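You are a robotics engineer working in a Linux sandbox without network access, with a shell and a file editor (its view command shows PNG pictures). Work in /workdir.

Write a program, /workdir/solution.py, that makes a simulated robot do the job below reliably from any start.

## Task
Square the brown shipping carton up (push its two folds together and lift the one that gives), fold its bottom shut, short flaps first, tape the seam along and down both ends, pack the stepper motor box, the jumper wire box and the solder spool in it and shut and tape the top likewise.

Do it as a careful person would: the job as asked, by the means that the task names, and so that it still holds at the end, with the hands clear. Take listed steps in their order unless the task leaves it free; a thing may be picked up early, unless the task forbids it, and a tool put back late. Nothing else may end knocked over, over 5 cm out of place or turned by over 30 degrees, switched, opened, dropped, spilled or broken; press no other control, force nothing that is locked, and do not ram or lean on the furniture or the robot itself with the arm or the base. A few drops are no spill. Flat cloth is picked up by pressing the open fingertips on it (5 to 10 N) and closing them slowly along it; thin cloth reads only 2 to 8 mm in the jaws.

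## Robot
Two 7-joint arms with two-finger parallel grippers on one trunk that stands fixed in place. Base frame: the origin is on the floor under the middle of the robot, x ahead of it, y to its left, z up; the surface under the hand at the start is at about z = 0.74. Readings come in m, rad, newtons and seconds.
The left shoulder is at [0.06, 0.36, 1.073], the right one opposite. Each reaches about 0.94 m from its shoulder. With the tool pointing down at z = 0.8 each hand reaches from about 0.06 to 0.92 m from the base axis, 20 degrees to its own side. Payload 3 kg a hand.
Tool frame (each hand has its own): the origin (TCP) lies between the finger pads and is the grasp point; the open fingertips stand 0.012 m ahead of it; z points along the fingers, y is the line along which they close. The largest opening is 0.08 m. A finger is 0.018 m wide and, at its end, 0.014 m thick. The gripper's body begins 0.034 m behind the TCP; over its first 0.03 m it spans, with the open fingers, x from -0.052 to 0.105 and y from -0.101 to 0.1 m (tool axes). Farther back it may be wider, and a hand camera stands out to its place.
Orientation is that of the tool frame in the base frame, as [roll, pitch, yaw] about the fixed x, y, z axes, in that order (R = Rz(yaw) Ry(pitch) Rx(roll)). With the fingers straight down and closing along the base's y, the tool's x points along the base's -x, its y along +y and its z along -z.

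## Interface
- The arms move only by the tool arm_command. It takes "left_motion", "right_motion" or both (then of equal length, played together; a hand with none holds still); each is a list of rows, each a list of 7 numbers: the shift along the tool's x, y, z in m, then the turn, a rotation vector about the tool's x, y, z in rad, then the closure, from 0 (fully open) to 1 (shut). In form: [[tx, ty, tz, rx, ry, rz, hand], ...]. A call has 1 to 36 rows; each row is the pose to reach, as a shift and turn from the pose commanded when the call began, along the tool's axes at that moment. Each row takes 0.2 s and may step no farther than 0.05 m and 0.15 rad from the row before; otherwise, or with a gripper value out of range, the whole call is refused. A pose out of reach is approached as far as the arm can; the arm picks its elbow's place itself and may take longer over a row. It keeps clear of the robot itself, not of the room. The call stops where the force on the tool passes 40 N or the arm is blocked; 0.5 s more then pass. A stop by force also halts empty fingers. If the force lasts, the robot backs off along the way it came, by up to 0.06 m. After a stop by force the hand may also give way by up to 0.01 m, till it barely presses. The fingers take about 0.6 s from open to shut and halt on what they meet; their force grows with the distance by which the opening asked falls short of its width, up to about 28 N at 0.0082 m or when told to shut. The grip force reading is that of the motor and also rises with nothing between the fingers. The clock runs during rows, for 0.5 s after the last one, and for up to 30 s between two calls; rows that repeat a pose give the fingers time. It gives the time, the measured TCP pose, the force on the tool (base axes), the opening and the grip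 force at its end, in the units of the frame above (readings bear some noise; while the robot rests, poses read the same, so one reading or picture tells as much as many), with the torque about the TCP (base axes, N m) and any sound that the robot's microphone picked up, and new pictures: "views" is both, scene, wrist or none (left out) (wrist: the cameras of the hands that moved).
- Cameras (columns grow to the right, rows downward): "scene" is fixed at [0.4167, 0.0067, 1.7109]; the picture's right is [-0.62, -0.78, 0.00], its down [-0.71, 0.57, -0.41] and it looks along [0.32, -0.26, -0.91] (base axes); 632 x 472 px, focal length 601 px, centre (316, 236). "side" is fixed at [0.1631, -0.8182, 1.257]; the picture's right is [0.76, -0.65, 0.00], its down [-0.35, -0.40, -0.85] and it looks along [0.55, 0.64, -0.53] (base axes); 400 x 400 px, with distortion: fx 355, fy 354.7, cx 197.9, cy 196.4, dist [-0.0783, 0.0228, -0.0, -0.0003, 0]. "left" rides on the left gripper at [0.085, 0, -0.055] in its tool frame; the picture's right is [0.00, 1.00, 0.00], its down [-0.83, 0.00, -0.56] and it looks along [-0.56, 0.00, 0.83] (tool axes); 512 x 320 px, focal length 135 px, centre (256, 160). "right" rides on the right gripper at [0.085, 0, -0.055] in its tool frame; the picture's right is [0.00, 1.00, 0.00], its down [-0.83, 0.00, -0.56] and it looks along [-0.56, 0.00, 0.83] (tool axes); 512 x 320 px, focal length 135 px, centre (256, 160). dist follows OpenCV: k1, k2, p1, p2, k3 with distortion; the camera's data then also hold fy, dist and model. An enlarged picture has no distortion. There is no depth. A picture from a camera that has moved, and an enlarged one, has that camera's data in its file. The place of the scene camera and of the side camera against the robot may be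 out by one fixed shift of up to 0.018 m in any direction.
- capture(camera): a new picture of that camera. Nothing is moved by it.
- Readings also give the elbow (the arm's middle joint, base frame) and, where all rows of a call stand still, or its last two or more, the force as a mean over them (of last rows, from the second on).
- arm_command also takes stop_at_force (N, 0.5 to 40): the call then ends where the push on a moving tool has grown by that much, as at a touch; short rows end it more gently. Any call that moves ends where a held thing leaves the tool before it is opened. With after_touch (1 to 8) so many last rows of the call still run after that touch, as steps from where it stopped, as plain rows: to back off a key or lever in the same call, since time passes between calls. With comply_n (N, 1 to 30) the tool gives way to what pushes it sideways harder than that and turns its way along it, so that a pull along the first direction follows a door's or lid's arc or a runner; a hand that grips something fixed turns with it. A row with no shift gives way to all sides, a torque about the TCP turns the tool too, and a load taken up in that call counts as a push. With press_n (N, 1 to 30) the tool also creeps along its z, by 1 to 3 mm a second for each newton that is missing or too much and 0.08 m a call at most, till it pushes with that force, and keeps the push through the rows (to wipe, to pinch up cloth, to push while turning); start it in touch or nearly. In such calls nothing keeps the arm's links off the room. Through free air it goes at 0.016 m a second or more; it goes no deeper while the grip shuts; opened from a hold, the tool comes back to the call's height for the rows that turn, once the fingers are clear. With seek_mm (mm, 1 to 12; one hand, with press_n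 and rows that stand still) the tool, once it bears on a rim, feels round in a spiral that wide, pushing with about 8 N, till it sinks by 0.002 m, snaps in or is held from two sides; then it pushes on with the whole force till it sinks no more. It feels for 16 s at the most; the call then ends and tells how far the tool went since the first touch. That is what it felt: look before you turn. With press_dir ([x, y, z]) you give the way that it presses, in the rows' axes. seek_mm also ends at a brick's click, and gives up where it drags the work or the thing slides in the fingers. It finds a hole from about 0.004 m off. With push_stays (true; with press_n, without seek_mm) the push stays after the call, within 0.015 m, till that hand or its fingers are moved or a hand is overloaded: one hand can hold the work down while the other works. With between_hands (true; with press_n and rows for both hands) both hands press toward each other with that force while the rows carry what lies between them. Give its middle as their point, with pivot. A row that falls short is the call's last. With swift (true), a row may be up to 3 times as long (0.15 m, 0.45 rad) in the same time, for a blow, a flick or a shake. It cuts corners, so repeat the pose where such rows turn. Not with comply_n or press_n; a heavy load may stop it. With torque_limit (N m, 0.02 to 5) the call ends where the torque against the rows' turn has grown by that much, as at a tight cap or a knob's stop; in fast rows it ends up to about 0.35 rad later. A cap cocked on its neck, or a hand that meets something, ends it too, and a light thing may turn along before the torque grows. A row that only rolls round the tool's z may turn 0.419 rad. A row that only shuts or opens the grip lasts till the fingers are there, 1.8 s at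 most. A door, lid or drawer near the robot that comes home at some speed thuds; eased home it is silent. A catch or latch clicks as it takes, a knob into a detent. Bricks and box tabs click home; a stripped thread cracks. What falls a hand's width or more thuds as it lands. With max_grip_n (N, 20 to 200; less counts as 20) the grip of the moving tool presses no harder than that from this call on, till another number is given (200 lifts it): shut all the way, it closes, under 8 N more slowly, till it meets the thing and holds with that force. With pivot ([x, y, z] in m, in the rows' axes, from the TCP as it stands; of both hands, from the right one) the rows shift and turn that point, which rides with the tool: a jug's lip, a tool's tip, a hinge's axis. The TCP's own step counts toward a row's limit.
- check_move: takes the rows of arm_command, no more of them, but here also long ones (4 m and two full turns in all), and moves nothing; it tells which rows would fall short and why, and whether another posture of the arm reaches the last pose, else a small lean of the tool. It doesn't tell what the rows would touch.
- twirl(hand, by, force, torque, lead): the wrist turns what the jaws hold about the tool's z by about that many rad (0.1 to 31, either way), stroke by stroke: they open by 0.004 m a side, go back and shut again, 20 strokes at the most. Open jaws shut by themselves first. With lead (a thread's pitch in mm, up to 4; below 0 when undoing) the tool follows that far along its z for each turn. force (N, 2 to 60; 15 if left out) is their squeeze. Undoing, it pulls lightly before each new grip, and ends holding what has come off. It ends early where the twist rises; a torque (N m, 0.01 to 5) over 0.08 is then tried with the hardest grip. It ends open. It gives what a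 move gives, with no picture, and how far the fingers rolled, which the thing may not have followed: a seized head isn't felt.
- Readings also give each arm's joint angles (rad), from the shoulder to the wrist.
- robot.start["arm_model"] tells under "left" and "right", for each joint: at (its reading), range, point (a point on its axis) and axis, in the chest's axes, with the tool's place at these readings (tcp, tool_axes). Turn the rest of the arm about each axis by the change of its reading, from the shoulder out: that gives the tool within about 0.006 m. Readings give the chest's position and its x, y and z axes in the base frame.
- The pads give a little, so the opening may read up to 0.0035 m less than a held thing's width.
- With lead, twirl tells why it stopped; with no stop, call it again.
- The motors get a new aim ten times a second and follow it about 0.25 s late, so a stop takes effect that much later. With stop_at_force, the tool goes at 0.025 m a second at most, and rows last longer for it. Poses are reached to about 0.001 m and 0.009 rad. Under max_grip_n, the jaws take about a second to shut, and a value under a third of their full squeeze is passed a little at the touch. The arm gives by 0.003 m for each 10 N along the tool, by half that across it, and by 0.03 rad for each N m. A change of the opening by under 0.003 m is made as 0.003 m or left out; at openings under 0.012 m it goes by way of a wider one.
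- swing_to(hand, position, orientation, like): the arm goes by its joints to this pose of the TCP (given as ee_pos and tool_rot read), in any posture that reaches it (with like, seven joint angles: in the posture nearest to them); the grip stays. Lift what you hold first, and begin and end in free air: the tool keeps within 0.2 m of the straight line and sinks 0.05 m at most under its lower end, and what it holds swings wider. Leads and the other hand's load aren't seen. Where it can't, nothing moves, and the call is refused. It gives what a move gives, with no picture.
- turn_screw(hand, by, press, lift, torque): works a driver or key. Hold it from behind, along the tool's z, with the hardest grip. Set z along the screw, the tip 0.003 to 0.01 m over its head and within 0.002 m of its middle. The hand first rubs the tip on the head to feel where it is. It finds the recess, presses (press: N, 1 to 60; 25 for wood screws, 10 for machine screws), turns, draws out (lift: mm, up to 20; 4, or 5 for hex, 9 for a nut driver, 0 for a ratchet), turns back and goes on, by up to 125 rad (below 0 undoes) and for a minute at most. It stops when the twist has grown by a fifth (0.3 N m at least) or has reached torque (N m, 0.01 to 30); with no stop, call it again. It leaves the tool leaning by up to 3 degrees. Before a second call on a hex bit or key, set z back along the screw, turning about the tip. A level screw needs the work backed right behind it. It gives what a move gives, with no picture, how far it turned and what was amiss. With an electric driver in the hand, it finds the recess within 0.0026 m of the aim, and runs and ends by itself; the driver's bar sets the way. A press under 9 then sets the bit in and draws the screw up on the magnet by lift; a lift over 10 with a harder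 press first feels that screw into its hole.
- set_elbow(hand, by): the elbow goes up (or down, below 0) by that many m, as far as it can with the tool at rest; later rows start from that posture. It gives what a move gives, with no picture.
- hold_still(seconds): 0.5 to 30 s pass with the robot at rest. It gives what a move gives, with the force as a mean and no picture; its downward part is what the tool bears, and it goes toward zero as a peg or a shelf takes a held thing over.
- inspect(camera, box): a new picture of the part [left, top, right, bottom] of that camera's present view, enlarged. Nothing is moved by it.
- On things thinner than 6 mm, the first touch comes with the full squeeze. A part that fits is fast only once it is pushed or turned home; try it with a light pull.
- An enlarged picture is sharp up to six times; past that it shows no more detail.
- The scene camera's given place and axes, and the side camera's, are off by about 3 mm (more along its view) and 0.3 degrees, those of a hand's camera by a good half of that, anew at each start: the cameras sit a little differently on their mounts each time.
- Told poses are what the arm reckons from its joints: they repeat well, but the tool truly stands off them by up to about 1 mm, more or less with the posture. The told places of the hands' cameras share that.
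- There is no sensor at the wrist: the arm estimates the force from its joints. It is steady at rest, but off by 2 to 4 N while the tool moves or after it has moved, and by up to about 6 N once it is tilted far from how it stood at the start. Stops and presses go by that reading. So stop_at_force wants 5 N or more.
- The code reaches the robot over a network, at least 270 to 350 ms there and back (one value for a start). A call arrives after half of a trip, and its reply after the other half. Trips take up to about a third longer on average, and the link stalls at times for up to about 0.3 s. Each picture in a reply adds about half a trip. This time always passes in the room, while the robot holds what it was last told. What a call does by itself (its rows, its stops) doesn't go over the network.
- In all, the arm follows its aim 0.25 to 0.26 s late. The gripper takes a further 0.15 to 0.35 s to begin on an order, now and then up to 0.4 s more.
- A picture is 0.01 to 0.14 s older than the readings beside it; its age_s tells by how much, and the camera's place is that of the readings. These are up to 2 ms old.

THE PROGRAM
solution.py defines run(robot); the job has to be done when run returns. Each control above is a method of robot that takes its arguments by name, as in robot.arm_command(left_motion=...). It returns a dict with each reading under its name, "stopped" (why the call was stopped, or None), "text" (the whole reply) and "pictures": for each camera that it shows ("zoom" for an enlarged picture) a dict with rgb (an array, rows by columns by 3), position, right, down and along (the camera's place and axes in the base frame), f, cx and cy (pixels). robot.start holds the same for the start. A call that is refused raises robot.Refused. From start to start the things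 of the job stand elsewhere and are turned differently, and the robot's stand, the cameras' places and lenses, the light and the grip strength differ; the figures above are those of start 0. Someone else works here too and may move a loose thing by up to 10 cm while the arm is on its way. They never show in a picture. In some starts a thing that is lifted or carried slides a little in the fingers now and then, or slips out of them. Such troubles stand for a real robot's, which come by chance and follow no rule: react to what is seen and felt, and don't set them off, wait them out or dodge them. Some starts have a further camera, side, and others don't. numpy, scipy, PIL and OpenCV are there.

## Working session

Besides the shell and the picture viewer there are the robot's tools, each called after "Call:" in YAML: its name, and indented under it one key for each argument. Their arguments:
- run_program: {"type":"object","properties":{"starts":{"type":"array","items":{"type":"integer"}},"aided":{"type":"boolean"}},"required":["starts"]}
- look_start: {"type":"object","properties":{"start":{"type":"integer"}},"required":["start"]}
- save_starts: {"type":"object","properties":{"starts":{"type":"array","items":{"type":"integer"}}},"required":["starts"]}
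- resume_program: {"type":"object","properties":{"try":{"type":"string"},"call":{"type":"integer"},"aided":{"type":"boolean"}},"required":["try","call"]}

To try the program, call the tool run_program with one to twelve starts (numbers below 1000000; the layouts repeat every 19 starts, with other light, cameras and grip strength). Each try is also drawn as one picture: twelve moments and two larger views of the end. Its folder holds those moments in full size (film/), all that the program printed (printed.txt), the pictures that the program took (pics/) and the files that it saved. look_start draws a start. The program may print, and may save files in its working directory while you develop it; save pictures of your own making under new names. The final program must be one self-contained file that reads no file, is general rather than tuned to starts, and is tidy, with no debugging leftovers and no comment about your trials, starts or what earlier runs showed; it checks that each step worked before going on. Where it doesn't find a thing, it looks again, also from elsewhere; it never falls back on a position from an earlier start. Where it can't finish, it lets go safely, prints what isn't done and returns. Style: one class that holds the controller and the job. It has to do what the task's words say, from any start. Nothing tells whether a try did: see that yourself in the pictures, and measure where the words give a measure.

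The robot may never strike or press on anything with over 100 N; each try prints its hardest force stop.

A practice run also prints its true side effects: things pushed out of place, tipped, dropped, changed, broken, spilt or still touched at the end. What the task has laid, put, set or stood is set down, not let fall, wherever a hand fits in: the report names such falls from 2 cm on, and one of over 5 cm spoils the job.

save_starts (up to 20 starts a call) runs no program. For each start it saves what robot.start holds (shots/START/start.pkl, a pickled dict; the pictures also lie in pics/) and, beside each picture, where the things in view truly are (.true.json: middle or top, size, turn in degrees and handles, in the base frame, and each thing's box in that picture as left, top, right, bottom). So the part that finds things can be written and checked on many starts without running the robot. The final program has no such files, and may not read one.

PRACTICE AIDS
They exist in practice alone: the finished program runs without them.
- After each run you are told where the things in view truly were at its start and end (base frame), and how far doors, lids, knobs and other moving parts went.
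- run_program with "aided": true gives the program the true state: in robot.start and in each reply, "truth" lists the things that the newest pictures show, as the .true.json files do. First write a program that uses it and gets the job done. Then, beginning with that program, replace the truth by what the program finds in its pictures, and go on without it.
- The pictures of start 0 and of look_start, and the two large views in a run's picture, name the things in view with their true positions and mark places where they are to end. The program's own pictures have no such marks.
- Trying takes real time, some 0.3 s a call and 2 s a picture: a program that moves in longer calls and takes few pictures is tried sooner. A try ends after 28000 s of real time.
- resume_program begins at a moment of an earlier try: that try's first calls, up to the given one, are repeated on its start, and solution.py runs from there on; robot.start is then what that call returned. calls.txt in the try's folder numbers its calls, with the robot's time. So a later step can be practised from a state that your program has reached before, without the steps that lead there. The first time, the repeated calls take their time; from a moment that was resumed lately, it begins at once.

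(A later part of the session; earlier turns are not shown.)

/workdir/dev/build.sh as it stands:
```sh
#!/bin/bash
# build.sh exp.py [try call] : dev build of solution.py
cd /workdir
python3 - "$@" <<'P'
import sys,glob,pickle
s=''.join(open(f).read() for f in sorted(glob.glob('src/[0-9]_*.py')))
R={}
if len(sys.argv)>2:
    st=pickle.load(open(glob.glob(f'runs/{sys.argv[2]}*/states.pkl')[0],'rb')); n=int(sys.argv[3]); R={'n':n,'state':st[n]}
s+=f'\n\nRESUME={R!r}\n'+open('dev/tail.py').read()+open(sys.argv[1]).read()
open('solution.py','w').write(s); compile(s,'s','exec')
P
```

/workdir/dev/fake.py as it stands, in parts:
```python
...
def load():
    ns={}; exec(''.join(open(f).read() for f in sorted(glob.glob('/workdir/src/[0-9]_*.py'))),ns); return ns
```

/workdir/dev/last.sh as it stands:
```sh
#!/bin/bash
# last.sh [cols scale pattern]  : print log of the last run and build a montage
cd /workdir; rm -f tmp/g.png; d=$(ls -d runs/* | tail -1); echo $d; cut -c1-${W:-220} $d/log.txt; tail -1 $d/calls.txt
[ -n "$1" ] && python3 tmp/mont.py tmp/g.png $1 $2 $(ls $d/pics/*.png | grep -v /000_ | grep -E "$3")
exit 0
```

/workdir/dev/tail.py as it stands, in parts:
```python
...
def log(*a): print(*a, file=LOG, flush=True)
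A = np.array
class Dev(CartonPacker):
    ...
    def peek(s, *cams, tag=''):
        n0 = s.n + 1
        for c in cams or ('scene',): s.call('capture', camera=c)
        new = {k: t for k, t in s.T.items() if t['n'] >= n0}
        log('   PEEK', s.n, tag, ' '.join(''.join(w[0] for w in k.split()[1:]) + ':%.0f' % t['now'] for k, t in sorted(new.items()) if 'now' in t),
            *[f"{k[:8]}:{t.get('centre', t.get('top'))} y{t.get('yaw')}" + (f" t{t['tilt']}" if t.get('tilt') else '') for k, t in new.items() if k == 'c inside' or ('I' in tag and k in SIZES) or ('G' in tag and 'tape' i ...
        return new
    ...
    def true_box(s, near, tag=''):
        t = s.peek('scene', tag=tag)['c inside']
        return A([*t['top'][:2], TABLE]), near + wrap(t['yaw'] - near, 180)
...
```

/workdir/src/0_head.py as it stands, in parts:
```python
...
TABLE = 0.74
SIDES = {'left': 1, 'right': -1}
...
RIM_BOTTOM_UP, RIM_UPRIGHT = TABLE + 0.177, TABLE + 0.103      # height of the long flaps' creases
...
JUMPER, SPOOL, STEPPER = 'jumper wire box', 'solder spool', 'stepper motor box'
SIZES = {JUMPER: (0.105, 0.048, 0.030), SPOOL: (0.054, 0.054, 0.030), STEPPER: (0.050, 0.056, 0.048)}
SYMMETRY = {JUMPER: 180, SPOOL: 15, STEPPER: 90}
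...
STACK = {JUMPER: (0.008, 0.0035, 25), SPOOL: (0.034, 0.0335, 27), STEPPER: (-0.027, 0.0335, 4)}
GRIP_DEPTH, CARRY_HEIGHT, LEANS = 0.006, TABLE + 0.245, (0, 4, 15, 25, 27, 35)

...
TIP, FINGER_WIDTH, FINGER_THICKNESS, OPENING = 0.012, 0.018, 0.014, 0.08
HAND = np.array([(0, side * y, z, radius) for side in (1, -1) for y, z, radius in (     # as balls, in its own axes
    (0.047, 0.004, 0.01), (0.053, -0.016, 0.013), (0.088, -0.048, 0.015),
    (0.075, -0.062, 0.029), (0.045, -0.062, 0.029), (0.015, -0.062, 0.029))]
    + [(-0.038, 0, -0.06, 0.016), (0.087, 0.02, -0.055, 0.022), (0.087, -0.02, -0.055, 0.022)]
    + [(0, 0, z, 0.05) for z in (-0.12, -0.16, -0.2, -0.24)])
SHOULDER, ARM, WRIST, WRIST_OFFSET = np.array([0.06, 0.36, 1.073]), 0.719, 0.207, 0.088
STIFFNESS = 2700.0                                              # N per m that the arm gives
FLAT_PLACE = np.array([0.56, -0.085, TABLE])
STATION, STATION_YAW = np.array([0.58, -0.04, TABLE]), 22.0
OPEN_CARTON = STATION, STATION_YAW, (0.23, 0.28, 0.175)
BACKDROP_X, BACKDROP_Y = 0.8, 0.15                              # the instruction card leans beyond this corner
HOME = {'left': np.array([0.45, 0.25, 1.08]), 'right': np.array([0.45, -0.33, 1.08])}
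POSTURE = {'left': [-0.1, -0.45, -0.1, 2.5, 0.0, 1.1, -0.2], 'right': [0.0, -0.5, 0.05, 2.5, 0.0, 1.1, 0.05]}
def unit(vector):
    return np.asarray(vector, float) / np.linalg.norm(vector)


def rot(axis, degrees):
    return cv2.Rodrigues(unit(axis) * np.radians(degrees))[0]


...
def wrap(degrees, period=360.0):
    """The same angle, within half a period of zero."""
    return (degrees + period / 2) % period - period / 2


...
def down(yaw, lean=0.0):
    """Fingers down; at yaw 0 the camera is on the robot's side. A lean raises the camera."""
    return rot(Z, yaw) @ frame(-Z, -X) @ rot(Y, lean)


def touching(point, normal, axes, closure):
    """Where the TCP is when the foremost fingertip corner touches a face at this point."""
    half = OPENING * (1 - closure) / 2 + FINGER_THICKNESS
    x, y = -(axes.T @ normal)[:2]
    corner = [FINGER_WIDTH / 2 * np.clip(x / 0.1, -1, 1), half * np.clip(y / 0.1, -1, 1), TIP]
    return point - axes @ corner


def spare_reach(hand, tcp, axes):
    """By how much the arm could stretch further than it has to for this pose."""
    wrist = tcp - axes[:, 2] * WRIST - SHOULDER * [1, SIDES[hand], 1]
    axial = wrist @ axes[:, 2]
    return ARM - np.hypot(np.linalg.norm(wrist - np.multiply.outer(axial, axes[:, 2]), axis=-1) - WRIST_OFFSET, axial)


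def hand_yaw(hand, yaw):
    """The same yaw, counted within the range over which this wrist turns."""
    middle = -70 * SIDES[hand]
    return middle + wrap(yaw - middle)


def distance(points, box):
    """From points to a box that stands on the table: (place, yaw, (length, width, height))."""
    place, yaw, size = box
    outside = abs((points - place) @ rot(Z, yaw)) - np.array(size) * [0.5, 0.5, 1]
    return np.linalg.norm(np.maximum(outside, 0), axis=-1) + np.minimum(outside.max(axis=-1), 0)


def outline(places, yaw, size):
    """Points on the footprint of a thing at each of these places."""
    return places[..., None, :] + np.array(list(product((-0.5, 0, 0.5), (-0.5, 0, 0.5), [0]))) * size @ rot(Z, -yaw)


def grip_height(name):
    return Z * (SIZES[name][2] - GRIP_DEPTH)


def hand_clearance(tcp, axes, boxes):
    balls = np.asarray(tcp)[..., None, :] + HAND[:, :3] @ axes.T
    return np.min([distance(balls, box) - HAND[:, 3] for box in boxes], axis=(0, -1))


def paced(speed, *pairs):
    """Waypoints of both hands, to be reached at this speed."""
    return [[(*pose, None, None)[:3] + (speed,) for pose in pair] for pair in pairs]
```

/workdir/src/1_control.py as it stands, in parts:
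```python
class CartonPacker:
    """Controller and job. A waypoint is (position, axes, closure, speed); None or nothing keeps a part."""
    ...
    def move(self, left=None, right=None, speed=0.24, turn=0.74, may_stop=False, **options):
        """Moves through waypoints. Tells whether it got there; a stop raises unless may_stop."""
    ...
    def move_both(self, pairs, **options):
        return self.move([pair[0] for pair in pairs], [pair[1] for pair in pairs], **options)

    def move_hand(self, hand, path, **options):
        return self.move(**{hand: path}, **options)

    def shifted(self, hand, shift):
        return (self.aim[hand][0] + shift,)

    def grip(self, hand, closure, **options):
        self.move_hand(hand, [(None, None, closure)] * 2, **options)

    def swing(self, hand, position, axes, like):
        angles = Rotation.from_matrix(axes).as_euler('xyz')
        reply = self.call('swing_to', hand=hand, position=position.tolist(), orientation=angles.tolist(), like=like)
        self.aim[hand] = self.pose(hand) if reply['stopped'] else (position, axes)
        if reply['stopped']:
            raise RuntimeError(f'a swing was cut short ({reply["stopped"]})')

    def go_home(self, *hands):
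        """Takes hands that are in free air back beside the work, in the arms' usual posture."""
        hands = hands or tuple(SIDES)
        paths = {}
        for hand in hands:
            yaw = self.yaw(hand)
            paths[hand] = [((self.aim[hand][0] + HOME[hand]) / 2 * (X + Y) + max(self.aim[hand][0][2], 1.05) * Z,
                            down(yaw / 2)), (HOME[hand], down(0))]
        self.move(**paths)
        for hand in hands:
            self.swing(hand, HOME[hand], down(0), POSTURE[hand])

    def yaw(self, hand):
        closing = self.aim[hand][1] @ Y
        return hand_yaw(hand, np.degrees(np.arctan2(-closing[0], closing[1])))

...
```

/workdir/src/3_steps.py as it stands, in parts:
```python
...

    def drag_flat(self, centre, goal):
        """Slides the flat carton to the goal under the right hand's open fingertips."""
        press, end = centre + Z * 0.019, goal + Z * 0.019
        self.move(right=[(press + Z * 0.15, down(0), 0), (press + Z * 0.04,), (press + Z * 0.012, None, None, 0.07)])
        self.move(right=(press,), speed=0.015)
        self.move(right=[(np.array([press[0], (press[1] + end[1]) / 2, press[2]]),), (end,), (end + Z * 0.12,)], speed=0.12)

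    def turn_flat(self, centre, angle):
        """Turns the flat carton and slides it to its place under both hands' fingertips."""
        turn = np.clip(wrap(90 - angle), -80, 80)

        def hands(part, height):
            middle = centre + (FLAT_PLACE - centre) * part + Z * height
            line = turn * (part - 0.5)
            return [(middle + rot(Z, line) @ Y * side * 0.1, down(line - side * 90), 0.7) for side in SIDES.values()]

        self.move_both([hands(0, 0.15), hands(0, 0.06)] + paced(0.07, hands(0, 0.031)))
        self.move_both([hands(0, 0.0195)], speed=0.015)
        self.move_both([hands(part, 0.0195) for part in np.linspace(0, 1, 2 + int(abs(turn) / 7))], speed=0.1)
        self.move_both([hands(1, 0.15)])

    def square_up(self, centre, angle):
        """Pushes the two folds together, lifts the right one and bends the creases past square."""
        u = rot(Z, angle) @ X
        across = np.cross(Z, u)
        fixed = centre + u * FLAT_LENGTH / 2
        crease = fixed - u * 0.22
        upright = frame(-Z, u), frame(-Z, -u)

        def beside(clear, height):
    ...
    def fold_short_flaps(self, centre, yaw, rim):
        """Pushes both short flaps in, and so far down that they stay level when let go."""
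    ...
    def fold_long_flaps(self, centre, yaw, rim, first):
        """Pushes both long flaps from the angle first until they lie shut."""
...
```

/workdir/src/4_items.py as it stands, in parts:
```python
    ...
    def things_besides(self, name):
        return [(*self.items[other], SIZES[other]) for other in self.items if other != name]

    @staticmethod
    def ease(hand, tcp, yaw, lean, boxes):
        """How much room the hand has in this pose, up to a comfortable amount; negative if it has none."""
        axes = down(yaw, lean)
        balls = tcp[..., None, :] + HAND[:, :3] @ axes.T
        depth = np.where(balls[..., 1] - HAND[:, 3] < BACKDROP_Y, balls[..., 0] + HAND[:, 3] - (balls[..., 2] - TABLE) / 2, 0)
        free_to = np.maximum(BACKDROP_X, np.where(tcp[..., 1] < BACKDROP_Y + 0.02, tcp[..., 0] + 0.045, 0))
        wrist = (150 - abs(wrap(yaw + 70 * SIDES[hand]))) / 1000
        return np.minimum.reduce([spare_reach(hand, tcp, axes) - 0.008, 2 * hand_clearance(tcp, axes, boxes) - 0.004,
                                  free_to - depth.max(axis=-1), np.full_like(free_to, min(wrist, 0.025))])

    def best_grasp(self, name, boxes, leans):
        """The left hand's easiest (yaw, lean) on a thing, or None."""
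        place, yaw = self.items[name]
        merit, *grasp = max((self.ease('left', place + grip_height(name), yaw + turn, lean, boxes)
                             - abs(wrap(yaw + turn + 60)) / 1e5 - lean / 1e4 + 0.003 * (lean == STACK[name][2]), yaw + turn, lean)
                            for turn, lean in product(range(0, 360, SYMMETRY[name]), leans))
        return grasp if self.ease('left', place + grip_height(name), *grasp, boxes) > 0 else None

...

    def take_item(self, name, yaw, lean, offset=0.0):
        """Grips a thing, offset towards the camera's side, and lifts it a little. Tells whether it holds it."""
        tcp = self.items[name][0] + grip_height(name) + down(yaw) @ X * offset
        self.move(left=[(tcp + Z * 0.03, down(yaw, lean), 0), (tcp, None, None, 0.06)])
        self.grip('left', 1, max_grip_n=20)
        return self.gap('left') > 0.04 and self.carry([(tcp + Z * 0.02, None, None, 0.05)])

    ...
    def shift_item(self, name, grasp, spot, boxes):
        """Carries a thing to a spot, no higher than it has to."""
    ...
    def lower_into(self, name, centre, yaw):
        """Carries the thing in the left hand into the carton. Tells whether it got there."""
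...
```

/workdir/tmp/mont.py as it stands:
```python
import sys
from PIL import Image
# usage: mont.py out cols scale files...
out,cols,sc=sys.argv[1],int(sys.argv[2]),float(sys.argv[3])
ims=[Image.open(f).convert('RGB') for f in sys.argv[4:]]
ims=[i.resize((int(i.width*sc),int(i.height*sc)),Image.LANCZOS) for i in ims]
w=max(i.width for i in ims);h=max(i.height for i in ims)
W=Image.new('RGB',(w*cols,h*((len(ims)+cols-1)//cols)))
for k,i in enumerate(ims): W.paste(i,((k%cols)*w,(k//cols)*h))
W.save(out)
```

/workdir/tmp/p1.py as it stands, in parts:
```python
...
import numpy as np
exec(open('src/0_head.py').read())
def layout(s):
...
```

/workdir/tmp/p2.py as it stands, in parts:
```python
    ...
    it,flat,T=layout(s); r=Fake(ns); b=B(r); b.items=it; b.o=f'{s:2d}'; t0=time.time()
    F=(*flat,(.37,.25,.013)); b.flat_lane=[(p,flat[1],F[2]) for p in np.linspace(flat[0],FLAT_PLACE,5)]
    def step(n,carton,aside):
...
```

```bash
cd /workdir; python3 - <<'P'
s=open('src/4_items.py').read()
old=s[s.index("    def best_grasp"):s.index("    def take_item")]
new='''    def best_grasp(self, name, boxes, lean):
        """The left hand's easiest (yaw, lean) on a thing, or None."""
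        place, yaw = self.items[name]
        ease, yaw = max((self.ease('left', place + grip_height(name), yaw + turn, lean, boxes)
                         - abs(wrap(yaw + turn + 70)) / 1e5, yaw + turn) for turn in range(0, 360, SYMMETRY[name]))
        return (yaw, lean) if ease > 0 else None

    def packing_grasp(self, name, ignored=None):
        """The grasp with which a thing can be packed when its turn has come, or None."""
        later = list(STACK)[list(STACK).index(name) + 1:]
        boxes = [(*self.items[other], SIZES[other]) for other in later if other in self.items and other != ignored]
        return self.best_grasp(name, boxes + [OPEN_CARTON], STACK[name][2])

    def room_aside(self, name, places, yaw):
        """How far a thing at these places is from where the carton is turned about and worked on."""
        points = outline(places, yaw, SIZES[name])
        lane = np.array([0.5, 0, TABLE]), 0, (0.36 if name == STEPPER else 0.28, 1, 0.1)
        turning = np.linalg.norm(points - STATION, axis=-1) - 0.148
        return np.min([turning] + [distance(points, box) for box in [lane] + self.flat_lane], axis=(0, -1))

    def in_the_way(self, name):
        """Whether a thing lies where the carton needs room, or where it can't be taken up for packing."""
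        return self.room_aside(name, *self.items[name]) < 0.002 or not self.best_grasp(name, [OPEN_CARTON], STACK[name][2])

    def best_spot(self, name, boxes, lean, aside):
        """(merit, place, yaw) of a free spot where a thing can be set down with this lean and is easy to pack from."""
        places = np.array([(x, y, TABLE) for x in np.arange(0.55, 0.865, 0.01) for y in np.arange(-0.1, 0.215, 0.01)
                           if x < BACKDROP_X - 0.025 or y > BACKDROP_Y + 0.03])
        order = list(STACK)
        later = [(*self.items[other], SIZES[other]) for other in order[order.index(name) + 1:]
                 if other in self.items and not (aside and self.in_the_way(other))]
        hands = [(self.items[other][0] + grip_height(other), down(*self.packing_grasp(other, name)))
                 for other in order[:order.index(name)] if other in self.items and self.packing_grasp(other, name)]
        tcp, best = places + grip_height(name), (-np.inf, None, None)
        for yaw in range(-195, 31, 15):
            room = np.min([distance(outline(places, yaw, SIZES[name]), box) for box in boxes], axis=(0, -1))
            needed = np.minimum(self.ease('left', tcp, yaw, lean, boxes), room - 0.008)
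            if aside:
                needed = np.minimum(needed, self.room_aside(name, places, yaw) - 0.006)
            wanted = np.min([self.ease('left', tcp, yaw, STACK[name][2], later + [OPEN_CARTON])]
                            + [2 * hand_clearance(point - places, axes, [(0 * Z, yaw, SIZES[name])]) - 0.004
                               for point, axes in hands], axis=0)
            merit = (np.minimum(needed, 0.012) + np.clip(wanted, -0.02, 0.012) + 0.02 * (wanted > 0.004)
                     - np.linalg.norm(places[:, :2] - PARKING[name], axis=1) / 8)
            merit[needed <= 0] = -np.inf
            best = max(best, (merit.max(), places[merit.argmax()], yaw), key=lambda spot: spot[0])
        return best

    def plan_shift(self, name, carton, aside):
        """Which thing to carry with which grasp to which spot, past which boxes, to free the named one; or None."""
        apart = {other: np.linalg.norm(self.items[other][0] - self.items[name][0]) for other in self.items}
        for mover in sorted(apart, key=apart.get):
            rest = [(*self.items[other], SIZES[other]) for other in self.items if other not in (name, mover)] + [carton]
            boxes = self.things_besides(mover) + [carton]
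            grasps = filter(None, (self.best_grasp(mover, boxes, lean) for lean in LEANS))
            if apart[mover] < 0.16 and any(self.best_grasp(name, rest, lean) for lean in LEANS):
                plans = [(*self.best_spot(mover, boxes, grasp[1], aside), grasp) for grasp in grasps]
                _, place, yaw, grasp = max(plans, key=lambda plan: plan[0], default=(None,) * 4)
                if place is not None:
                    return mover, grasp, (place, yaw), boxes
        return None

    def slide_nearer(self, name, boxes):
        """Draws a thing that can't be gripped where it lies to an easier place, under one hand's fingertips."""
        place, yaw = self.items[name]
        shifts = np.array([rot(Z, way) @ X * length for way in range(0, 360, 15) for length in (0.03, 0.06, 0.09, 0.12)])
        shifts = shifts[(place + shifts)[:, 1] < max(place[1], 0.21) + 0.001]
        tracks = place + shifts[:, None] * np.linspace(0.2, 1, 5)[:, None]
        room = np.min([distance(outline(tracks, yaw, SIZES[name]), box) for box in boxes], axis=(0, 2, 3))
        gain = np.max([self.ease('left', place + shifts + grip_height(name), yaw + turn, lean, boxes)
                       for turn, lean in product(range(0, 360, SYMMETRY[name]), (0, 25))], axis=0)
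        shift = shifts[np.argmax(np.minimum(room, 0.005) * 20 + gain - np.linalg.norm(shifts, axis=1) / 50)]
        point = place + unit(shift) * 0.012 + Z * SIZES[name][2]
        ease, hand, turn, lean = max(
            (self.ease(hand, point + Z * TIP + np.outer([0, 1], shift), turn, lean, boxes).min() - lean / 1e4
             - 0.01 * (hand == 'right'), hand, turn, lean) for hand, turn, lean in product(SIDES, range(0, 360, 15), (0, 20, 35, 50)))
        if ease < -0.012:
            raise RuntimeError(f'the {name} is out of reach')
        press = touching(point, Z, down(turn, lean), 0.85) - Z * 0.003
        self.move_hand(hand, self.turning(hand, press + Z * 0.2, turn, lean) + [(press + Z * 0.06, None, 0.85)])
        self.move_hand(hand, [(press + Z * 0.012, None, None, 0.07), (press, None, None, 0.015),
                              (press + shift, None, None, 0.05), (press + shift + Z * 0.2,)])
        self.go_home(hand)

'''
open('src/4_items.py','w').write(s.replace(old,new))
h=open('src/0_head.py').read()
h=h.replace("(0, 4, 15, 25, 27, 35)","(25, 15, 0, 35)\nPARKING = {JUMPER: (0.78, 0.2), SPOOL: (0.68, 0.205), STEPPER: (0.74, 0.06)}")
h=h.replace("FLAT_PLACE = np.array([0.56, -0.085, TABLE])","TURNING_PLACE, FLAT_PLACE = np.array([0.55, -0.15, TABLE]), np.array([0.555, -0.085, TABLE])")
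h=h.replace('''def paced(''','''def flat_path(centre, angle):
    """The flat carton's poses on its way into place: drawn clear, turned, then pushed in."""
    turn = wrap(90 - angle)
    if abs(turn) < 8 and np.linalg.norm(centre - FLAT_PLACE) < 0.03:
        return [(centre, angle), (FLAT_PLACE, angle + turn)]
    turned = [(TURNING_PLACE, angle + np.clip(turn, -80, 80) * part) for part in np.linspace(0, 1, 13)]
    return ([(place, angle) for place in np.linspace(centre, TURNING_PLACE, 4)[:-1]] + turned
            + [(FLAT_PLACE, angle + turn)] * int(abs(turn) <= 80))


def paced(''')
open('src/0_head.py','w').write(h)
c=open('src/1_control.py').read()
old=c[c.index("    def go_home"):c.index("    def yaw(")]
new='''    def go_home(self, *hands):
        """Takes hands that are in free air back beside the work, in the arms' usual posture."""
        hands = hands or tuple(SIDES)
        self.move(**{hand: ((self.aim[hand][0] + HOME[hand]) / 2 * (X + Y) + max(self.aim[hand][0][2], 1.03) * Z,)
                     for hand in hands})
        for hand in hands:
            self.swing(hand, HOME[hand], down(0), POSTURE[hand])

'''
open('src/1_control.py','w').write(c.replace(old,new))
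t=open('src/3_steps.py').read()
old=t[t.index("    def drag_flat"):t.index("    def square_up")]
new='''    def drag_flat(self, centre, goal):
        """Slides the flat carton to the goal under the right hand's open fingertips."""
        press, end = centre + Z * 0.019, goal + Z * 0.019
        self.move(right=[(press + Z * 0.15, down(0), 0), (press + Z * 0.04,), (press + Z * 0.012, None, None, 0.07)])
        self.move(right=(press,), speed=0.015)
        self.move(right=[(end,), (end + Z * 0.12,)], speed=0.12)

    def turn_flat(self, centre, angle):
        """Slides and turns the flat carton along its path under both hands' fingertips."""
        path = flat_path(centre, angle)
        middle = (path[0][1] + path[-1][1]) / 2

        def hands(place, turn, height):
            return [(place + rot(Z, turn - middle) @ Y * side * 0.1 + Z * height, down(turn - middle - side * 90), 0.7)
                    for side in SIDES.values()]

        self.move_both([hands(*path[0], 0.15), hands(*path[0], 0.06)] + paced(0.07, hands(*path[0], 0.031)))
        self.move_both([hands(*path[0], 0.0195)], speed=0.015)
        self.move_both([hands(*pose, 0.0195) for pose in path[1:]], speed=0.1)
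        self.move_both([hands(*path[-1], 0.15)])

'''
open('src/3_steps.py','w').write(t.replace(old,new))
p=open('tmp/p2.py').read()
p=p.replace("b.flat_lane=[(p,flat[1],F[2]) for p in np.linspace(flat[0],FLAT_PLACE,5)]","pa=flat_path(*flat); pa+=flat_path(*pa[-1]); b.flat_lane=[(*p,F[2]) for p in pa]")
open('tmp/p2.py','w').write(p)
P
(python3 tmp/p2.py "range(0,10)" > tmp/o1 2>&1 &  python3 tmp/p2.py "range(10,19)" > tmp/o2 2>&1; wait); cat tmp/o1 tmp/o2
```

```text
 0 ju[78 20]-180/25 so[68 21]0/25 st[74  7]-135/25 || m0.34 j2
 1 ju[78 20]-180/25 so[68 21]0/25 slidestl[-0.03  0.05] st[74  7]-135/25 || m0.54 j4
 2 ju[78 20]-180/25 slidestl[-0.08  0.04] st[75  5]-150/25 st[75  5]-150/25 st[75  5]-150/25 st[75  5]-150/25 st[75  5]-150/25 FAIL || so[68 21]-15/25 slidestl[0.06 0.02] st[74 12]-135/15 m0.47 j2
 3 slidejul[0.   0.09] ju[78 20]-180/15 so[68 21]0/25 st[74  7]-135/25 || m0.54 j2
 4 ju[78 20]-180/25 so[68 21]0/25 st[74  7]-135/25 || m0.54 j4
 5 ju[78 20]-180/25 so[68 21]0/25 st[74  7]-135/25 || m0.41 j2
 6 ju[78 21]-195/25 st[77  2]-135/25 || m0.43 j2
 7 st[73 10]-165/25 || m0.50 j2
 8 slidejul[-0.09  0.  ] ju[77 10]-195/25 so[82 21]-195/15 || m0.44 j2
 9 slidejul[0.   0.03] ju[78 20]-180/15 so[68 21]0/25 st[74  7]-135/25 || m0.54 j4
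10 ju[78 20]-180/25 so[68 21]0/25 st[74  7]-135/25 || m0.46 j2
11 ju[71 21]-165/15 st[83 21]-90/0 || m0.51 j2
12 ju[78 20]-180/25 so[68 21]0/25 st[74  7]-135/25 || m0.54 j4
13 slidejul[-0.06  0.1 ] ju[78 20]-180/0 so[68 21]0/25 st[74  7]-135/25 || m0.37 j5
14 ju[78 20]-180/25 so[68 21]0/25 st[74  7]-135/25 || m0.54 j4
15 ju[78 20]-180/25 so[73 12]30/25 st[77  2]-135/25 || m0.52 j2
16 ju[74 21]-165/25the stepper motor box is out of reach m0.54 j4
17 ju[78 20]-180/25 so[68 21]0/25 st[74  7]-135/25 || m0.54 j4
18 ju[78 20]-180/25 so[68 21]0/25 st[74  7]-135/25 || m0.54 j4
```

```bash
cd /workdir; python3 - <<'P'
s=open('src/4_items.py').read()
s=s.replace("""            needed = np.minimum(self.ease('left', tcp, yaw, lean, boxes), room - 0.008)
""","""            needed = np.minimum.reduce([self.ease('left', tcp, yaw, lean, boxes), room - 0.008,
                                        self.ease('left', tcp, yaw, STACK[name][2], [OPEN_CARTON]) - 0.004])
""")
open('src/4_items.py','w').write(s)
P
python3 tmp/p2.py "[2,7,11,15]"; python3 - <<'P'
import sys; sys.path.insert(0,'dev')
from fake import *
ns=load(); globals().update({k:v for k,v in ns.items() if k[0]!='_'})
p=np.array([.925,.18,.788])
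for lean in (25,35,45,55):
  print(lean,[ (y,round(spare_reach('left',p-Z*.006,down(y,lean))*1000),round(float(CartonPacker.ease('left',p+Z*.012-X*.012,y,lean,[(np.array([.813,.147,.74]),0,SIZES[SPOOL])]))*1000)) for y in (-220,-210,-195,-180,-174,-165)])
P
```

```text
 2 ju[78 20]-180/25 slidestl[-0.08  0.04] st[74  6]-135/25 || so[68 21]-15/25 m0.47 j2
 7 st[73 10]-180/25 || m0.50 j2
11 ju[71 21]-165/15 st[83 21]-90/0 || m0.51 j2
15 ju[78 20]-180/25 so[73 12]30/25 st[75  4]-135/15 || m0.54 j4
25 [(-220, -19, -117), (-210, -14, -120), (-195, -11, -110), (-180, -12, -117), (-174, -14, -119), (-165, -18, -109)]
35 [(-220, -3, -101), (-210, 2, -82), (-195, 5, -91), (-180, 4, -97), (-174, 2, -102), (-165, -2, -109)]
45 [(-220, 7, -66), (-210, 11, -73), (-195, 13, -85), (-180, 12, -97), (-174, 11, -102), (-165, 7, -109)]
55 [(-220, 11, -66), (-210, 14, -73), (-195, 12, -85), (-180, 13, -97), (-174, 14, -102), (-165, 12, -109)]
```

```bash
cd /workdir; python3 - <<'P'
s=open('src/4_items.py').read()
s=s.replace("def ease(hand, tcp, yaw, lean, boxes):","def ease(hand, tcp, yaw, lean, boxes, caution=1.0):")
s=s.replace("free_to - depth.max(axis=-1), np.full_like","(free_to - depth.max(axis=-1)) * caution, np.full_like")
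s=s.replace("turn, lean, boxes).min() - lean / 1e4\n             - 0.01","turn, lean, boxes, 0.1).min() - lean / 1e5\n             - 0.01")
s=s.replace("product(SIDES, range(0, 360, 15), (0, 20, 35, 50))","product(SIDES, range(0, 360, 15), (0, 20, 35, 48))")
open('src/4_items.py','w').write(s)
P
python3 tmp/p2.py "[1,2,3,8,9,13,16]"
cat > dev/x11.py <<'P'
def true_items(b):
    new=b.peek('scene','left',tag='I')
    for n in list(b.items):
        t=b.T[n]; b.items[n]=(A([*t['centre'][:2],TABLE]),t['yaw']-90)
def main(b):
    b.items={n:None for n in SIZES}; true_items(b)
    c,a=b.true_box(STATION_YAW)
    for n in STACK:
        for k in range(5):
            g=b.packing_grasp(n); log(n,g)
            if not g:
                pl=b.plan_shift(n,OPEN_CARTON,False); log(pl and pl[:3])
                if not pl: b.slide_nearer(n,b.things_besides(n)+[OPEN_CARTON])
                else:
                    b.move(left=b.turning('left',np.r_[b.items[pl[0]][0][:2],CARRY_HEIGHT],*pl[1])); b.shift_item(*pl); b.go_home('left')
                true_items(b); continue
            b.move(left=b.turning('left',np.r_[b.items[n][0][:2],CARRY_HEIGHT],*g))
            ok=b.take_item(n,*g) and b.lower_into(n,c,a)
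            if not ok: b.grip('left',0); b.move(left=b.shifted('left',Z*.1))
            b.peek('left'); b.go_home('left'); true_items(b)
            if ok: break
        del b.items[n]
    c,a=b.true_box(STATION_YAW)
    b.fold_short_flaps(c,a,RIM_UPRIGHT); b.go_home(); b.peek('scene','side')
    c,a=b.true_box(STATION_YAW)
    b.fold_long_flaps(c,a,RIM_UPRIGHT,-60); b.go_home(); b.peek('scene','side',tag='I')
P
dev/build.sh dev/x11.py 041 185
```

```text
 1 ju[78 20]-180/25 so[68 21]0/25 slidestl[-0.03  0.05] st[74  7]-135/25 || m0.54 j4
 2 ju[78 20]-180/25 slidestl[-0.08  0.04] st[74  6]-135/25 || so[68 21]-15/25 m0.48 j2
 3 slidejul[0.   0.09] ju[78 20]-180/15 so[68 21]0/25 st[74  7]-135/25 || m0.22 j6
 8 slidejul[-0.09  0.  ] ju[77 10]-195/25 so[82 21]-195/15 || m0.44 j2
 9 slidejul[0.   0.03] ju[78 20]-180/15 so[68 21]0/25 st[74  7]-135/25 || m0.01 j6
13 slidejul[-0.06  0.1 ] ju[78 20]-180/0 so[68 21]0/25 st[74  7]-135/25 || m0.13 j6
16 ju[74 21]-165/25 slidestl[-0.04 -0.04] st[73  7]-150/25 || m-0.02 j2
```

Call:
resume_program:
  try: "041_start2"
  call: 185
  aided: true

```text
start 2: the program ran to its end; ended at 431 s after 35 calls; force stops 0; side effects: spares carton left top is still touched; picture: runs/042_start2/film.png
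truly, at the start (base frame, m): brown shipping carton middle [0.562, -0.084, 0.742], turned -93.0 degrees; stepper motor box middle [0.848, -0.01, 0.764], turned 120.0 degrees; brown shipping carton inside top [0.518, -0.081, 0.818], turned -93.0 degrees; jumper wire box middle [0.636, 0.107, 0.755], turned 81.0 degrees; solder spool middle [0.813, 0.095, 0.755], turned 72.0 degrees; brown shipping carton back wall middle [0.553, -0.233, 0.751], turned to 178.0 degrees (shut 90.0, open 0.0); brown shipping carton right wall middle [0.551, -0.269, 0.744], turned to 2.0 degrees (shut 90.0, open 0.0); brown shipping carton back top flap middle [0.642, -0.238, 0.751], turned to 0.0 degrees (shut 90.0, open 0.0); brown shipping carton back bottom flap middle [0.465, -0.228, 0.751], turned to 0.0 degrees (shut 90.0, open 0.0); brown shipping carton right bottom flap middle [0.467, -0.264, 0.744], turned to -0.0 degrees (shut 90.0, open 0.0); purple resistor block middle [0.712, 0.418, 0.765], turned -90.0 degrees; brown shipping carton front top flap middle [0.651, -0.089, 0.742], turned to 0.0 degrees (shut 90.0, open 0.0); brown shipping carton left wall middle [0.564, -0.049, 0.748], turned to 2.0 degrees (shut 90.0, open 0.0); brown shipping carton front bottom flap middle [0.473, -0.079, 0.742], turned to 0.0 degrees (shut 90.0, open 0.0); brown shipping carton left top flap middle [0.649, -0.053, 0.748], turned to 0.0 degrees (shut 90.0, open 0.0); blue resistor block middle [0.782, 0.418, 0.765], turned -90.0 degrees
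truly, at the end (base frame, m): brown shipping carton middle [0.609, -0.109, 0.792], turned -158.0 degrees; stepper motor box middle [0.848, -0.01, 0.764], turned 120.0 degrees; brown shipping carton inside top [0.58, -0.038, 0.748], turned -158.0 degrees; jumper wire box middle [0.577, -0.031, 0.759], turned -158.0 degrees; solder spool middle [0.568, -0.007, 0.789], turned -173.0 degrees; brown shipping carton left top flap middle [0.686, 0.005, 0.877], turned to -4.2 degrees (shut 90.0, open 0.0); brown shipping carton left wall middle [0.684, 0.004, 0.792], turned to 89.9 degrees (shut 90.0, open 0.0); brown shipping carton left bottom flap middle [0.648, -0.011, 0.746], turned to 89.9 degrees (shut 90.0, open 0.0); brown shipping carton front top flap middle [0.62, -0.138, 0.865], turned to -54.2 degrees (shut 90.0, open 0.0); leaflet middle [1.01, -0.223, 0.873], turned -90.0 degrees; brown shipping carton front bottom flap middle [0.594, -0.074, 0.742], turned to 90.2 degrees (shut 90.0, open 0.0); brown shipping carton back wall middle [0.551, 0.033, 0.792], turned to 90.1 degrees (shut 90.0, open 0.0); brown shipping carton back bottom flap middle [0.566, -0.002, 0.742], turned to 90.2 degrees (shut 90.0, open 0.0); brown shipping carton back top flap middle [0.54, 0.062, 0.865], turned to -54.4 degrees (shut 90.0, open 0.0); brown shipping carton right top flap middle [0.476, -0.08, 0.877], turned to 0.1 degrees (shut 90.0, open 0.0); brown shipping carton right bottom flap middle [0.512, -0.066, 0.746], turned to 89.9 degrees (shut 90.0, open 0.0)
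truly, parts that move: brown shipping carton back wall turns from 90 (shut) to 0 (open) degrees: 178 at the start, 90.1 to 178 on the way, 90.1 at the end; brown shipping carton right wall turns from 90 (shut) to 0 (open) degrees: 2 at the start, 2 to 89.9 on the way, 89.9 at the end; brown shipping carton back top flap turns from 90 (shut) to 0 (open) degrees: 0 at the start, -107.3 to 1 on the way, -54.4 at the end; brown shipping carton back bottom flap turns from 90 (shut) to 0 (open) degrees: 0 at the start, 0 to 90.3 on the way, 90.2 at the end; brown shipping carton right bottom flap turns from 90 (shut) to 0 (open) degrees: -0 at the start, -0 to 90 on the way, 89.9 at the end; brown shipping carton front top flap turns from 90 (shut) to 0 (open) degrees: 0 at the start, -107.4 to 1 on the way, -54.2 at the end; brown shipping carton left wall turns from 90 (shut) to 0 (open) degrees: 2 at the start, 2 to 89.9 on the way, 89.9 at the end; brown shipping carton front bottom flap turns from 90 (shut) to 0 (open) degrees: 0 at the start, 0 to 90.3 on the way, 90.2 at the end
```

```bash
cd /workdir; W=200 dev/last.sh 4 0.5 'scene|side' | grep -v go_home
```

```text
runs/042_start2
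   PEEK 187 I bbf:90 btf:-54 bw:90 fbf:90 ftf:-54 ltf:0 lw:90 rbf:90 rtf:0 rw:90 stepper :[0.848, -0.01, 0.764] y120.0 jumper w:[0.8, 0.21, 0.755] y-20.0 solder s:[0.813, 0.095, 0.755] y72.0 c inside:
   PEEK 188  bbf:90 btf:-54 bw:90 fbf:90 ftf:-54 ltf:0 lw:90 rbf:90 rtf:0 rw:90 c inside:[0.58, -0.039, 0.748] y-158.0
jumper wire box (70.0, 25)
#189 t364 main |l e[0,0,1] F[-2,1,1]
#190 t366 take_item |l e[0,0,0] F[-1,0,0]
#191 t368 take_item |l e[0,0,0] F[-1,0,1] gap47.4
#192 t369 carry |l e[0,1,0] F[-1,0,-2] gap47.4
#193 t371 carry |l e[-1,0,-1] F[-1,0,-2] gap47.4
#194 t376 carry |l e[0,0,1] F[0,1,-2] gap47.4
#195 t379 carry |l e[0,-1,0] F[-1,0,-1] gap47.4
#196 t381 set_down |l e[0,0,0] F[-1,0,-1] gap47.4 stopped in row 7 (left hand): the force on the tool changed by as much as was asked; the commanded pose now lies on the 
#197 t383 set_down |l e[0,0,0] F[-1,0,-1]
#198 t386 set_down |l e[0,1,-1] F[-1,1,0]
   PEEK 199  bbf:90 btf:-54 bw:90 fbf:90 ftf:-54 lbf:90 ltf:0 lw:90 rbf:90 rtf:0 rw:90 c inside:[0.581, -0.039, 0.748] y-158.0
   PEEK 203 I bbf:90 btf:-54 bw:90 fbf:90 ftf:-54 ltf:0 lw:90 rbf:90 rtf:0 rw:90 stepper :[0.848, -0.01, 0.764] y120.0 jumper w:[0.577, -0.032, 0.759] y-158.0 solder s:[0.813, 0.095, 0.755] y72.0 c in
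solder spool (177.0, 27)
#204 t397 main |l e[1,-1,1] F[0,0,1]
#205 t399 take_item |l e[0,-1,-1] F[-1,0,-1]
#206 t401 take_item |l e[0,0,0] F[-1,0,-2] gap52.2
#207 t403 carry |l e[1,-1,-1] F[-1,0,-2] gap52.2
#208 t405 carry |l e[0,-1,0] F[-1,-1,-2] gap52.2
#209 t408 carry |l e[0,-1,-1] F[-1,1,-3] gap52.2
#210 t412 carry |l e[0,0,0] F[0,1,-2] gap52.2
#211 t414 set_down |l e[0,0,0] F[-1,1,-1] gap52.2 stopped in row 7 (left hand): the force on the tool changed by as much as was asked; the commanded pose now lies on the 
#212 t416 set_down |l e[0,0,0] F[-1,1,-2]
#213 t418 set_down |l e[0,0,0] F[1,1,-1]
   PEEK 214  bbf:90 btf:-54 bw:90 fbf:90 ftf:-54 lbf:90 ltf:0 lw:90 rbf:90 rtf:0 rw:90 c inside:[0.58, -0.038, 0.748] y-158.0
   PEEK 218 I bbf:90 btf:-54 bw:90 fbf:90 ftf:-54 ltf:0 lw:90 rbf:90 rtf:0 rw:90 stepper :[0.848, -0.01, 0.764] y120.0 jumper w:[0.577, -0.031, 0.759] y-158.0 solder s:[0.568, -0.007, 0.789] y-173.0 c
stepper motor box None
None
#219 t430 slide_nearer |l e[0,0,0] F[-2,0,-2]
+[OPEN_CARTON])
               ~~~~~~~~~~~~~~^^^^^^^^^^^^^^^^^^^^^^^^^^^^^^^^^^^^^
  File "solution.py", line 550, in slide_nearer
    self.move_hand(hand, [(press + Z * 0.012, None, None, 0.07), (press, None, None, 0.015),
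    ~~~~~~~~~~~~~~^^^^^^^^^^^^^^^^^^^^^^^^^^^^^^^^^^^^^^^^^^^^^^^^^^^^^^^^^^^^^^^^^^^^^^^^^^
                          (press + shift, None, None, 0.05), (press + shift + Z * 0.2,)])
                          ^^^^^^^^^^^^^^^^^^^^^^^^^^^^^^^^^^^^^^^^^^^^^^^^^^^^^^^^^^^^^^^
  File "solution.py", line 219, in move_hand
    return self.move(**{hand: path}, **options)
           ~~~~~~~~~^^^^^^^^^^^^^^^^^^^^^^^^^^^
  File "solution.py", line 212, in move
    raise RuntimeError(f'a move was cut short ({trouble})')
RuntimeError: a move was cut short (stopped in row 3 (left hand): the arm was blocked (forearm on something outside); the commanded pose is now the measured one)

#220 t431 slide_nearer |l e[0,0,0] F[0,0,-1] the left forearm leant on something, up to 42 N hardest press of base, trunk or arm so far: 41 N stopped in row 3 (left hand): the arm was blocked (forearm
220 431.1 s arm_command
```

```bash
cd /workdir; python3 - <<'P'
s=open('src/4_items.py').read()
old=s[s.index("    @staticmethod\n    def ease"):s.index("    def best_grasp")]
s=s.replace(old,'').replace("self.ease(","ease(").replace("        ease, yaw = max(","        room, yaw = max(").replace("return (yaw, lean) if ease > 0 else None","return (yaw, lean) if room > 0 else None")
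s=s.replace("        ease, hand, turn, lean = max(","        merit, hand, turn, lean = max(").replace("if ease < -0.012:","if merit < -0.018:").replace("lean / 1e5\n             - 0.01","lean / 1e4\n             - 0.01").replace("(0, 20, 35, 48)","(0, 20, 35, 45)")
open('src/4_items.py','w').write(s)
h=open('src/0_head.py').read()
old=h[h.index("def spare_reach"):h.index("def hand_yaw")]
h=h.replace(old,'')
h=h.replace('''def flat_path(''','''def ease(hand, tcp, yaw, lean, boxes, caution=1.0):
    """How much room and reach an arm has to spare in a pose, up to a comfortable amount; negative if none."""
    axes, shoulder = down(yaw, lean), SHOULDER * [1, SIDES[hand], 1]
    wrist = tcp - axes[:, 2] * WRIST
    inward = (shoulder - wrist) @ axes[:, :2] @ axes[:, :2].T
    wrist = wrist + inward * WRIST_OFFSET / np.linalg.norm(inward, axis=-1, keepdims=True)
    forearm = np.min([distance(wrist + (shoulder + Z * 0.1 - wrist) * part, box) for box in boxes for part in (0, 0.1, 0.2)], axis=0)
    balls = tcp[..., None, :] + HAND[:, :3] @ axes.T
    depth = np.where(balls[..., 1] - HAND[:, 3] < BACKDROP_Y, balls[..., 0] + HAND[:, 3] - (balls[..., 2] - TABLE) / 2, 0)
    free_to = np.maximum(BACKDROP_X, np.where(tcp[..., 1] < BACKDROP_Y + 0.02, tcp[..., 0] + 0.045, 0))
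    winding = np.full_like(free_to, min((150 - abs(wrap(yaw + 70 * SIDES[hand]))) / 1000, 0.025))
    return np.minimum.reduce([ARM - np.linalg.norm(wrist - shoulder, axis=-1) - 0.008, forearm - 0.075, winding,
                              2 * hand_clearance(tcp, axes, boxes) - 0.004, (free_to - depth.max(axis=-1)) * caution])


def flat_path(''')
open('src/0_head.py','w').write(h)
P
(python3 tmp/p2.py "range(0,10)" > tmp/o1 2>&1 &  python3 tmp/p2.py "range(10,19)" > tmp/o2 2>&1; wait); cat tmp/o1 tmp/o2
sed -i 's/b.items={n:None for n in SIZES}; true_items(b)/b.items={STEPPER:None}; true_items(b)/; s/    for n in STACK:/    for n in [STEPPER]:/' dev/x11.py; dev/build.sh dev/x11.py 042 218
```

```text
 0 ju[78 20]-180/25 so[68 21]0/25 st[77  8]-30/0 || m0.54 j4
 1 ju[78 20]-180/25 so[68 21]0/25 slidestl[-0.03  0.05] st[77  8]-30/0 || m0.54 j4
 2 ju[78 20]-180/25 so[68 21]0/25 slidestl[-0.04  0.08] st[75 11]-30/15 || m0.47 j2
 3 slidejul[0.   0.09] ju[78 20]-180/15 so[68 21]0/25 st[77  8]-30/0 || m0.52 j2
 4 ju[78 20]-180/25 so[68 21]0/25 st[77  8]-30/0 || m0.54 j4
 5 ju[78 20]-180/25 so[68 21]0/25 st[77  8]-30/0 || m0.41 j2
 6 ju[78 21]-195/25 slidestl[0.03 0.  ] slidestl[0.03 0.  ] so[68 21]0/25 st[76  9]-30/0 || m0.43 j2
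 7 st[75 10]-30/15 || m0.35 j2
 8 slidejul[-0.09  0.  ] so[82 21]-195/15 st[73 18]-105/25 st[73 18]-105/25 st[73 18]-105/25 st[73 18]-105/25 st[73 18]-105/25 FAIL || slidejul[ 0.02 -0.02] slidejul[-0.01  0.03] slidejul[ 0.01 -0.03] slidejul[-0.01  0.03] FAILju m0.54 j4
 9 slidejul[0.   0.03] ju[78 20]-180/15 so[68 21]0/25 st[77  8]-30/0 || m0.54 j4
10 ju[78 20]-180/25 so[68 21]0/25 st[77  8]-30/0 || m0.46 j2
11 ju[71 21]-165/15 st[77  6]-30/0 || m0.53 j2
12 ju[78 20]-180/25 so[68 21]0/25 st[77  8]-30/0 || m0.54 j4
13 slidejul[-0.06  0.1 ] ju[78 20]-180/0 so[68 21]0/25 st[77  8]-30/0 || m0.39 j2
14 ju[78 20]-180/25 so[68 21]0/25 st[77  8]-30/0 || m0.54 j4
15 ju[78 20]-180/25 so[73 12]30/25 st[77  6]-30/0 || so[68 21]-15/15 m0.53 j2
16 ju[74 21]-165/25 slidestl[-0.04 -0.04] ju[74 21]-165/25 ju[74 21]-165/25 ju[74 21]-165/25 ju[74 21]-165/25 ju[74 21]-165/25 FAIL || slidestl[-0.08  0.04] m0.21 j2
17 ju[78 20]-180/25 so[68 21]0/25 st[77  8]-30/0 || m0.54 j4
18 ju[78 20]-180/25 so[68 21]0/25 st[77  8]-30/0 || m0.54 j4
```

Call:
resume_program:
  try: "042_start2"
  call: 218
  aided: true

```text
start 2: the program ran to its end; ended at 434 s after 5 calls; force stops 0; side effects: none; picture: runs/043_start2/film.png
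truly, at the start (base frame, m): brown shipping carton middle [0.562, -0.084, 0.742], turned -93.0 degrees; stepper motor box middle [0.848, -0.01, 0.764], turned 120.0 degrees; brown shipping carton inside top [0.518, -0.081, 0.818], turned -93.0 degrees; jumper wire box middle [0.636, 0.107, 0.755], turned 81.0 degrees; solder spool middle [0.813, 0.095, 0.755], turned 72.0 degrees; brown shipping carton back wall middle [0.553, -0.233, 0.751], turned to 178.0 degrees (shut 90.0, open 0.0); brown shipping carton right wall middle [0.551, -0.269, 0.744], turned to 2.0 degrees (shut 90.0, open 0.0); brown shipping carton back top flap middle [0.642, -0.238, 0.751], turned to 0.0 degrees (shut 90.0, open 0.0); brown shipping carton back bottom flap middle [0.465, -0.228, 0.751], turned to 0.0 degrees (shut 90.0, open 0.0); brown shipping carton right bottom flap middle [0.467, -0.264, 0.744], turned to -0.0 degrees (shut 90.0, open 0.0); purple resistor block middle [0.712, 0.418, 0.765], turned -90.0 degrees; brown shipping carton front top flap middle [0.651, -0.089, 0.742], turned to 0.0 degrees (shut 90.0, open 0.0); brown shipping carton left wall middle [0.564, -0.049, 0.748], turned to 2.0 degrees (shut 90.0, open 0.0); brown shipping carton front bottom flap middle [0.473, -0.079, 0.742], turned to 0.0 degrees (shut 90.0, open 0.0); brown shipping carton left top flap middle [0.649, -0.053, 0.748], turned to 0.0 degrees (shut 90.0, open 0.0); blue resistor block middle [0.782, 0.418, 0.765], turned -90.0 degrees
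truly, at the end (base frame, m): brown shipping carton middle [0.609, -0.109, 0.792], turned -158.0 degrees; stepper motor box middle [0.848, -0.01, 0.764], turned 120.0 degrees; brown shipping carton inside top [0.58, -0.038, 0.748], turned -158.0 degrees; jumper wire box middle [0.577, -0.031, 0.759], turned -158.0 degrees; solder spool middle [0.568, -0.007, 0.789], turned -173.0 degrees; brown shipping carton left wall middle [0.684, 0.004, 0.792], turned to 89.9 degrees (shut 90.0, open 0.0); brown shipping carton left top flap middle [0.684, 0.004, 0.877], turned to 0.0 degrees (shut 90.0, open 0.0); brown shipping carton left bottom flap middle [0.648, -0.011, 0.746], turned to 89.9 degrees (shut 90.0, open 0.0); brown shipping carton front top flap middle [0.62, -0.138, 0.865], turned to -54.2 degrees (shut 90.0, open 0.0); brown shipping carton front bottom flap middle [0.594, -0.074, 0.742], turned to 90.2 degrees (shut 90.0, open 0.0); leaflet middle [1.01, -0.223, 0.873], turned -90.0 degrees; brown shipping carton back bottom flap middle [0.566, -0.002, 0.742], turned to 90.2 degrees (shut 90.0, open 0.0); brown shipping carton back wall middle [0.551, 0.033, 0.792], turned to 90.1 degrees (shut 90.0, open 0.0); brown shipping carton back top flap middle [0.54, 0.062, 0.865], turned to -54.4 degrees (shut 90.0, open 0.0); brown shipping carton right top flap middle [0.476, -0.08, 0.877], turned to 0.1 degrees (shut 90.0, open 0.0); brown shipping carton right bottom flap middle [0.512, -0.066, 0.746], turned to 89.9 degrees (shut 90.0, open 0.0)
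truly, parts that move: brown shipping carton back wall turns from 90 (shut) to 0 (open) degrees: 178 at the start, 90.1 to 178 on the way, 90.1 at the end; brown shipping carton right wall turns from 90 (shut) to 0 (open) degrees: 2 at the start, 2 to 89.9 on the way, 89.9 at the end; brown shipping carton back top flap turns from 90 (shut) to 0 (open) degrees: 0 at the start, -94.6 to 0 on the way, -54.4 at the end; brown shipping carton back bottom flap turns from 90 (shut) to 0 (open) degrees: 0 at the start, 0 to 90.3 on the way, 90.2 at the end; brown shipping carton right bottom flap turns from 90 (shut) to 0 (open) degrees: -0 at the start, -0 to 90 on the way, 89.9 at the end; brown shipping carton front top flap turns from 90 (shut) to 0 (open) degrees: 0 at the start, -54.3 to 0 on the way, -54.2 at the end; brown shipping carton left wall turns from 90 (shut) to 0 (open) degrees: 2 at the start, 2 to 89.9 on the way, 89.9 at the end; brown shipping carton front bottom flap turns from 90 (shut) to 0 (open) degrees: 0 at the start, 0 to 90.2 on the way, 90.2 at the end
```

```bash
cd /workdir; W=200 dev/last.sh 4 0.5 'scene|side' | grep -v go_home
```

```text
runs/043_start2
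   PEEK 220 I bbf:90 btf:-54 bw:90 fbf:90 ftf:-54 ltf:0 lw:90 rbf:90 rtf:0 rw:90 stepper :[0.848, -0.01, 0.764] y120.0 c inside:[0.58, -0.038, 0.748] y-158.0 jumper w:[0.577, -0.031, 0.759] y-158.0 so
   PEEK 221  bbf:90 btf:-54 bw:90 fbf:90 ftf:-54 ltf:0 lw:90 rbf:90 rtf:0 rw:90 c inside:[0.58, -0.038, 0.748] y-158.0
stepper motor box None
None
#222 t432 slide_nearer |l e[0,0,3] F[0,1,0] LIM q[0.31,1.31,0.27,0.62,-0.14,0.91,-3.51]
   ~~~~^^^
  File "solution.py", line 679, in main
    if not pl: b.slide_nearer(n,b.things_besides(n)+[OPEN_CARTON])
               ~~~~~~~~~~~~~~^^^^^^^^^^^^^^^^^^^^^^^^^^^^^^^^^^^^^
  File "solution.py", line 547, in slide_nearer
    self.move_hand(hand, [(press + Z * 0.012, None, None, 0.07), (press, None, None, 0.015),
    ~~~~~~~~~~~~~~^^^^^^^^^^^^^^^^^^^^^^^^^^^^^^^^^^^^^^^^^^^^^^^^^^^^^^^^^^^^^^^^^^^^^^^^^^
                          (press + shift, None, None, 0.05), (press + shift + Z * 0.2,)])
                          ^^^^^^^^^^^^^^^^^^^^^^^^^^^^^^^^^^^^^^^^^^^^^^^^^^^^^^^^^^^^^^^
  File "solution.py", line 227, in move_hand
    return self.move(**{hand: path}, **options)
           ~~~~~~~~~^^^^^^^^^^^^^^^^^^^^^^^^^^^
  File "solution.py", line 220, in move
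    raise RuntimeError(f'a move was cut short ({trouble})')
RuntimeError: a move was cut short (a pose is out of reach)

#223 t434 slide_nearer |l e[0,0,0] F[-1,0,0] LIM q[0.36,1.44,0.19,0.49,-0.05,0.89,-3.55] left hand out of reach, approached as far as the arm can: row 5 (row 5: the arm is stretched; short by 0.004 m 
223 434.0 s arm_command
```

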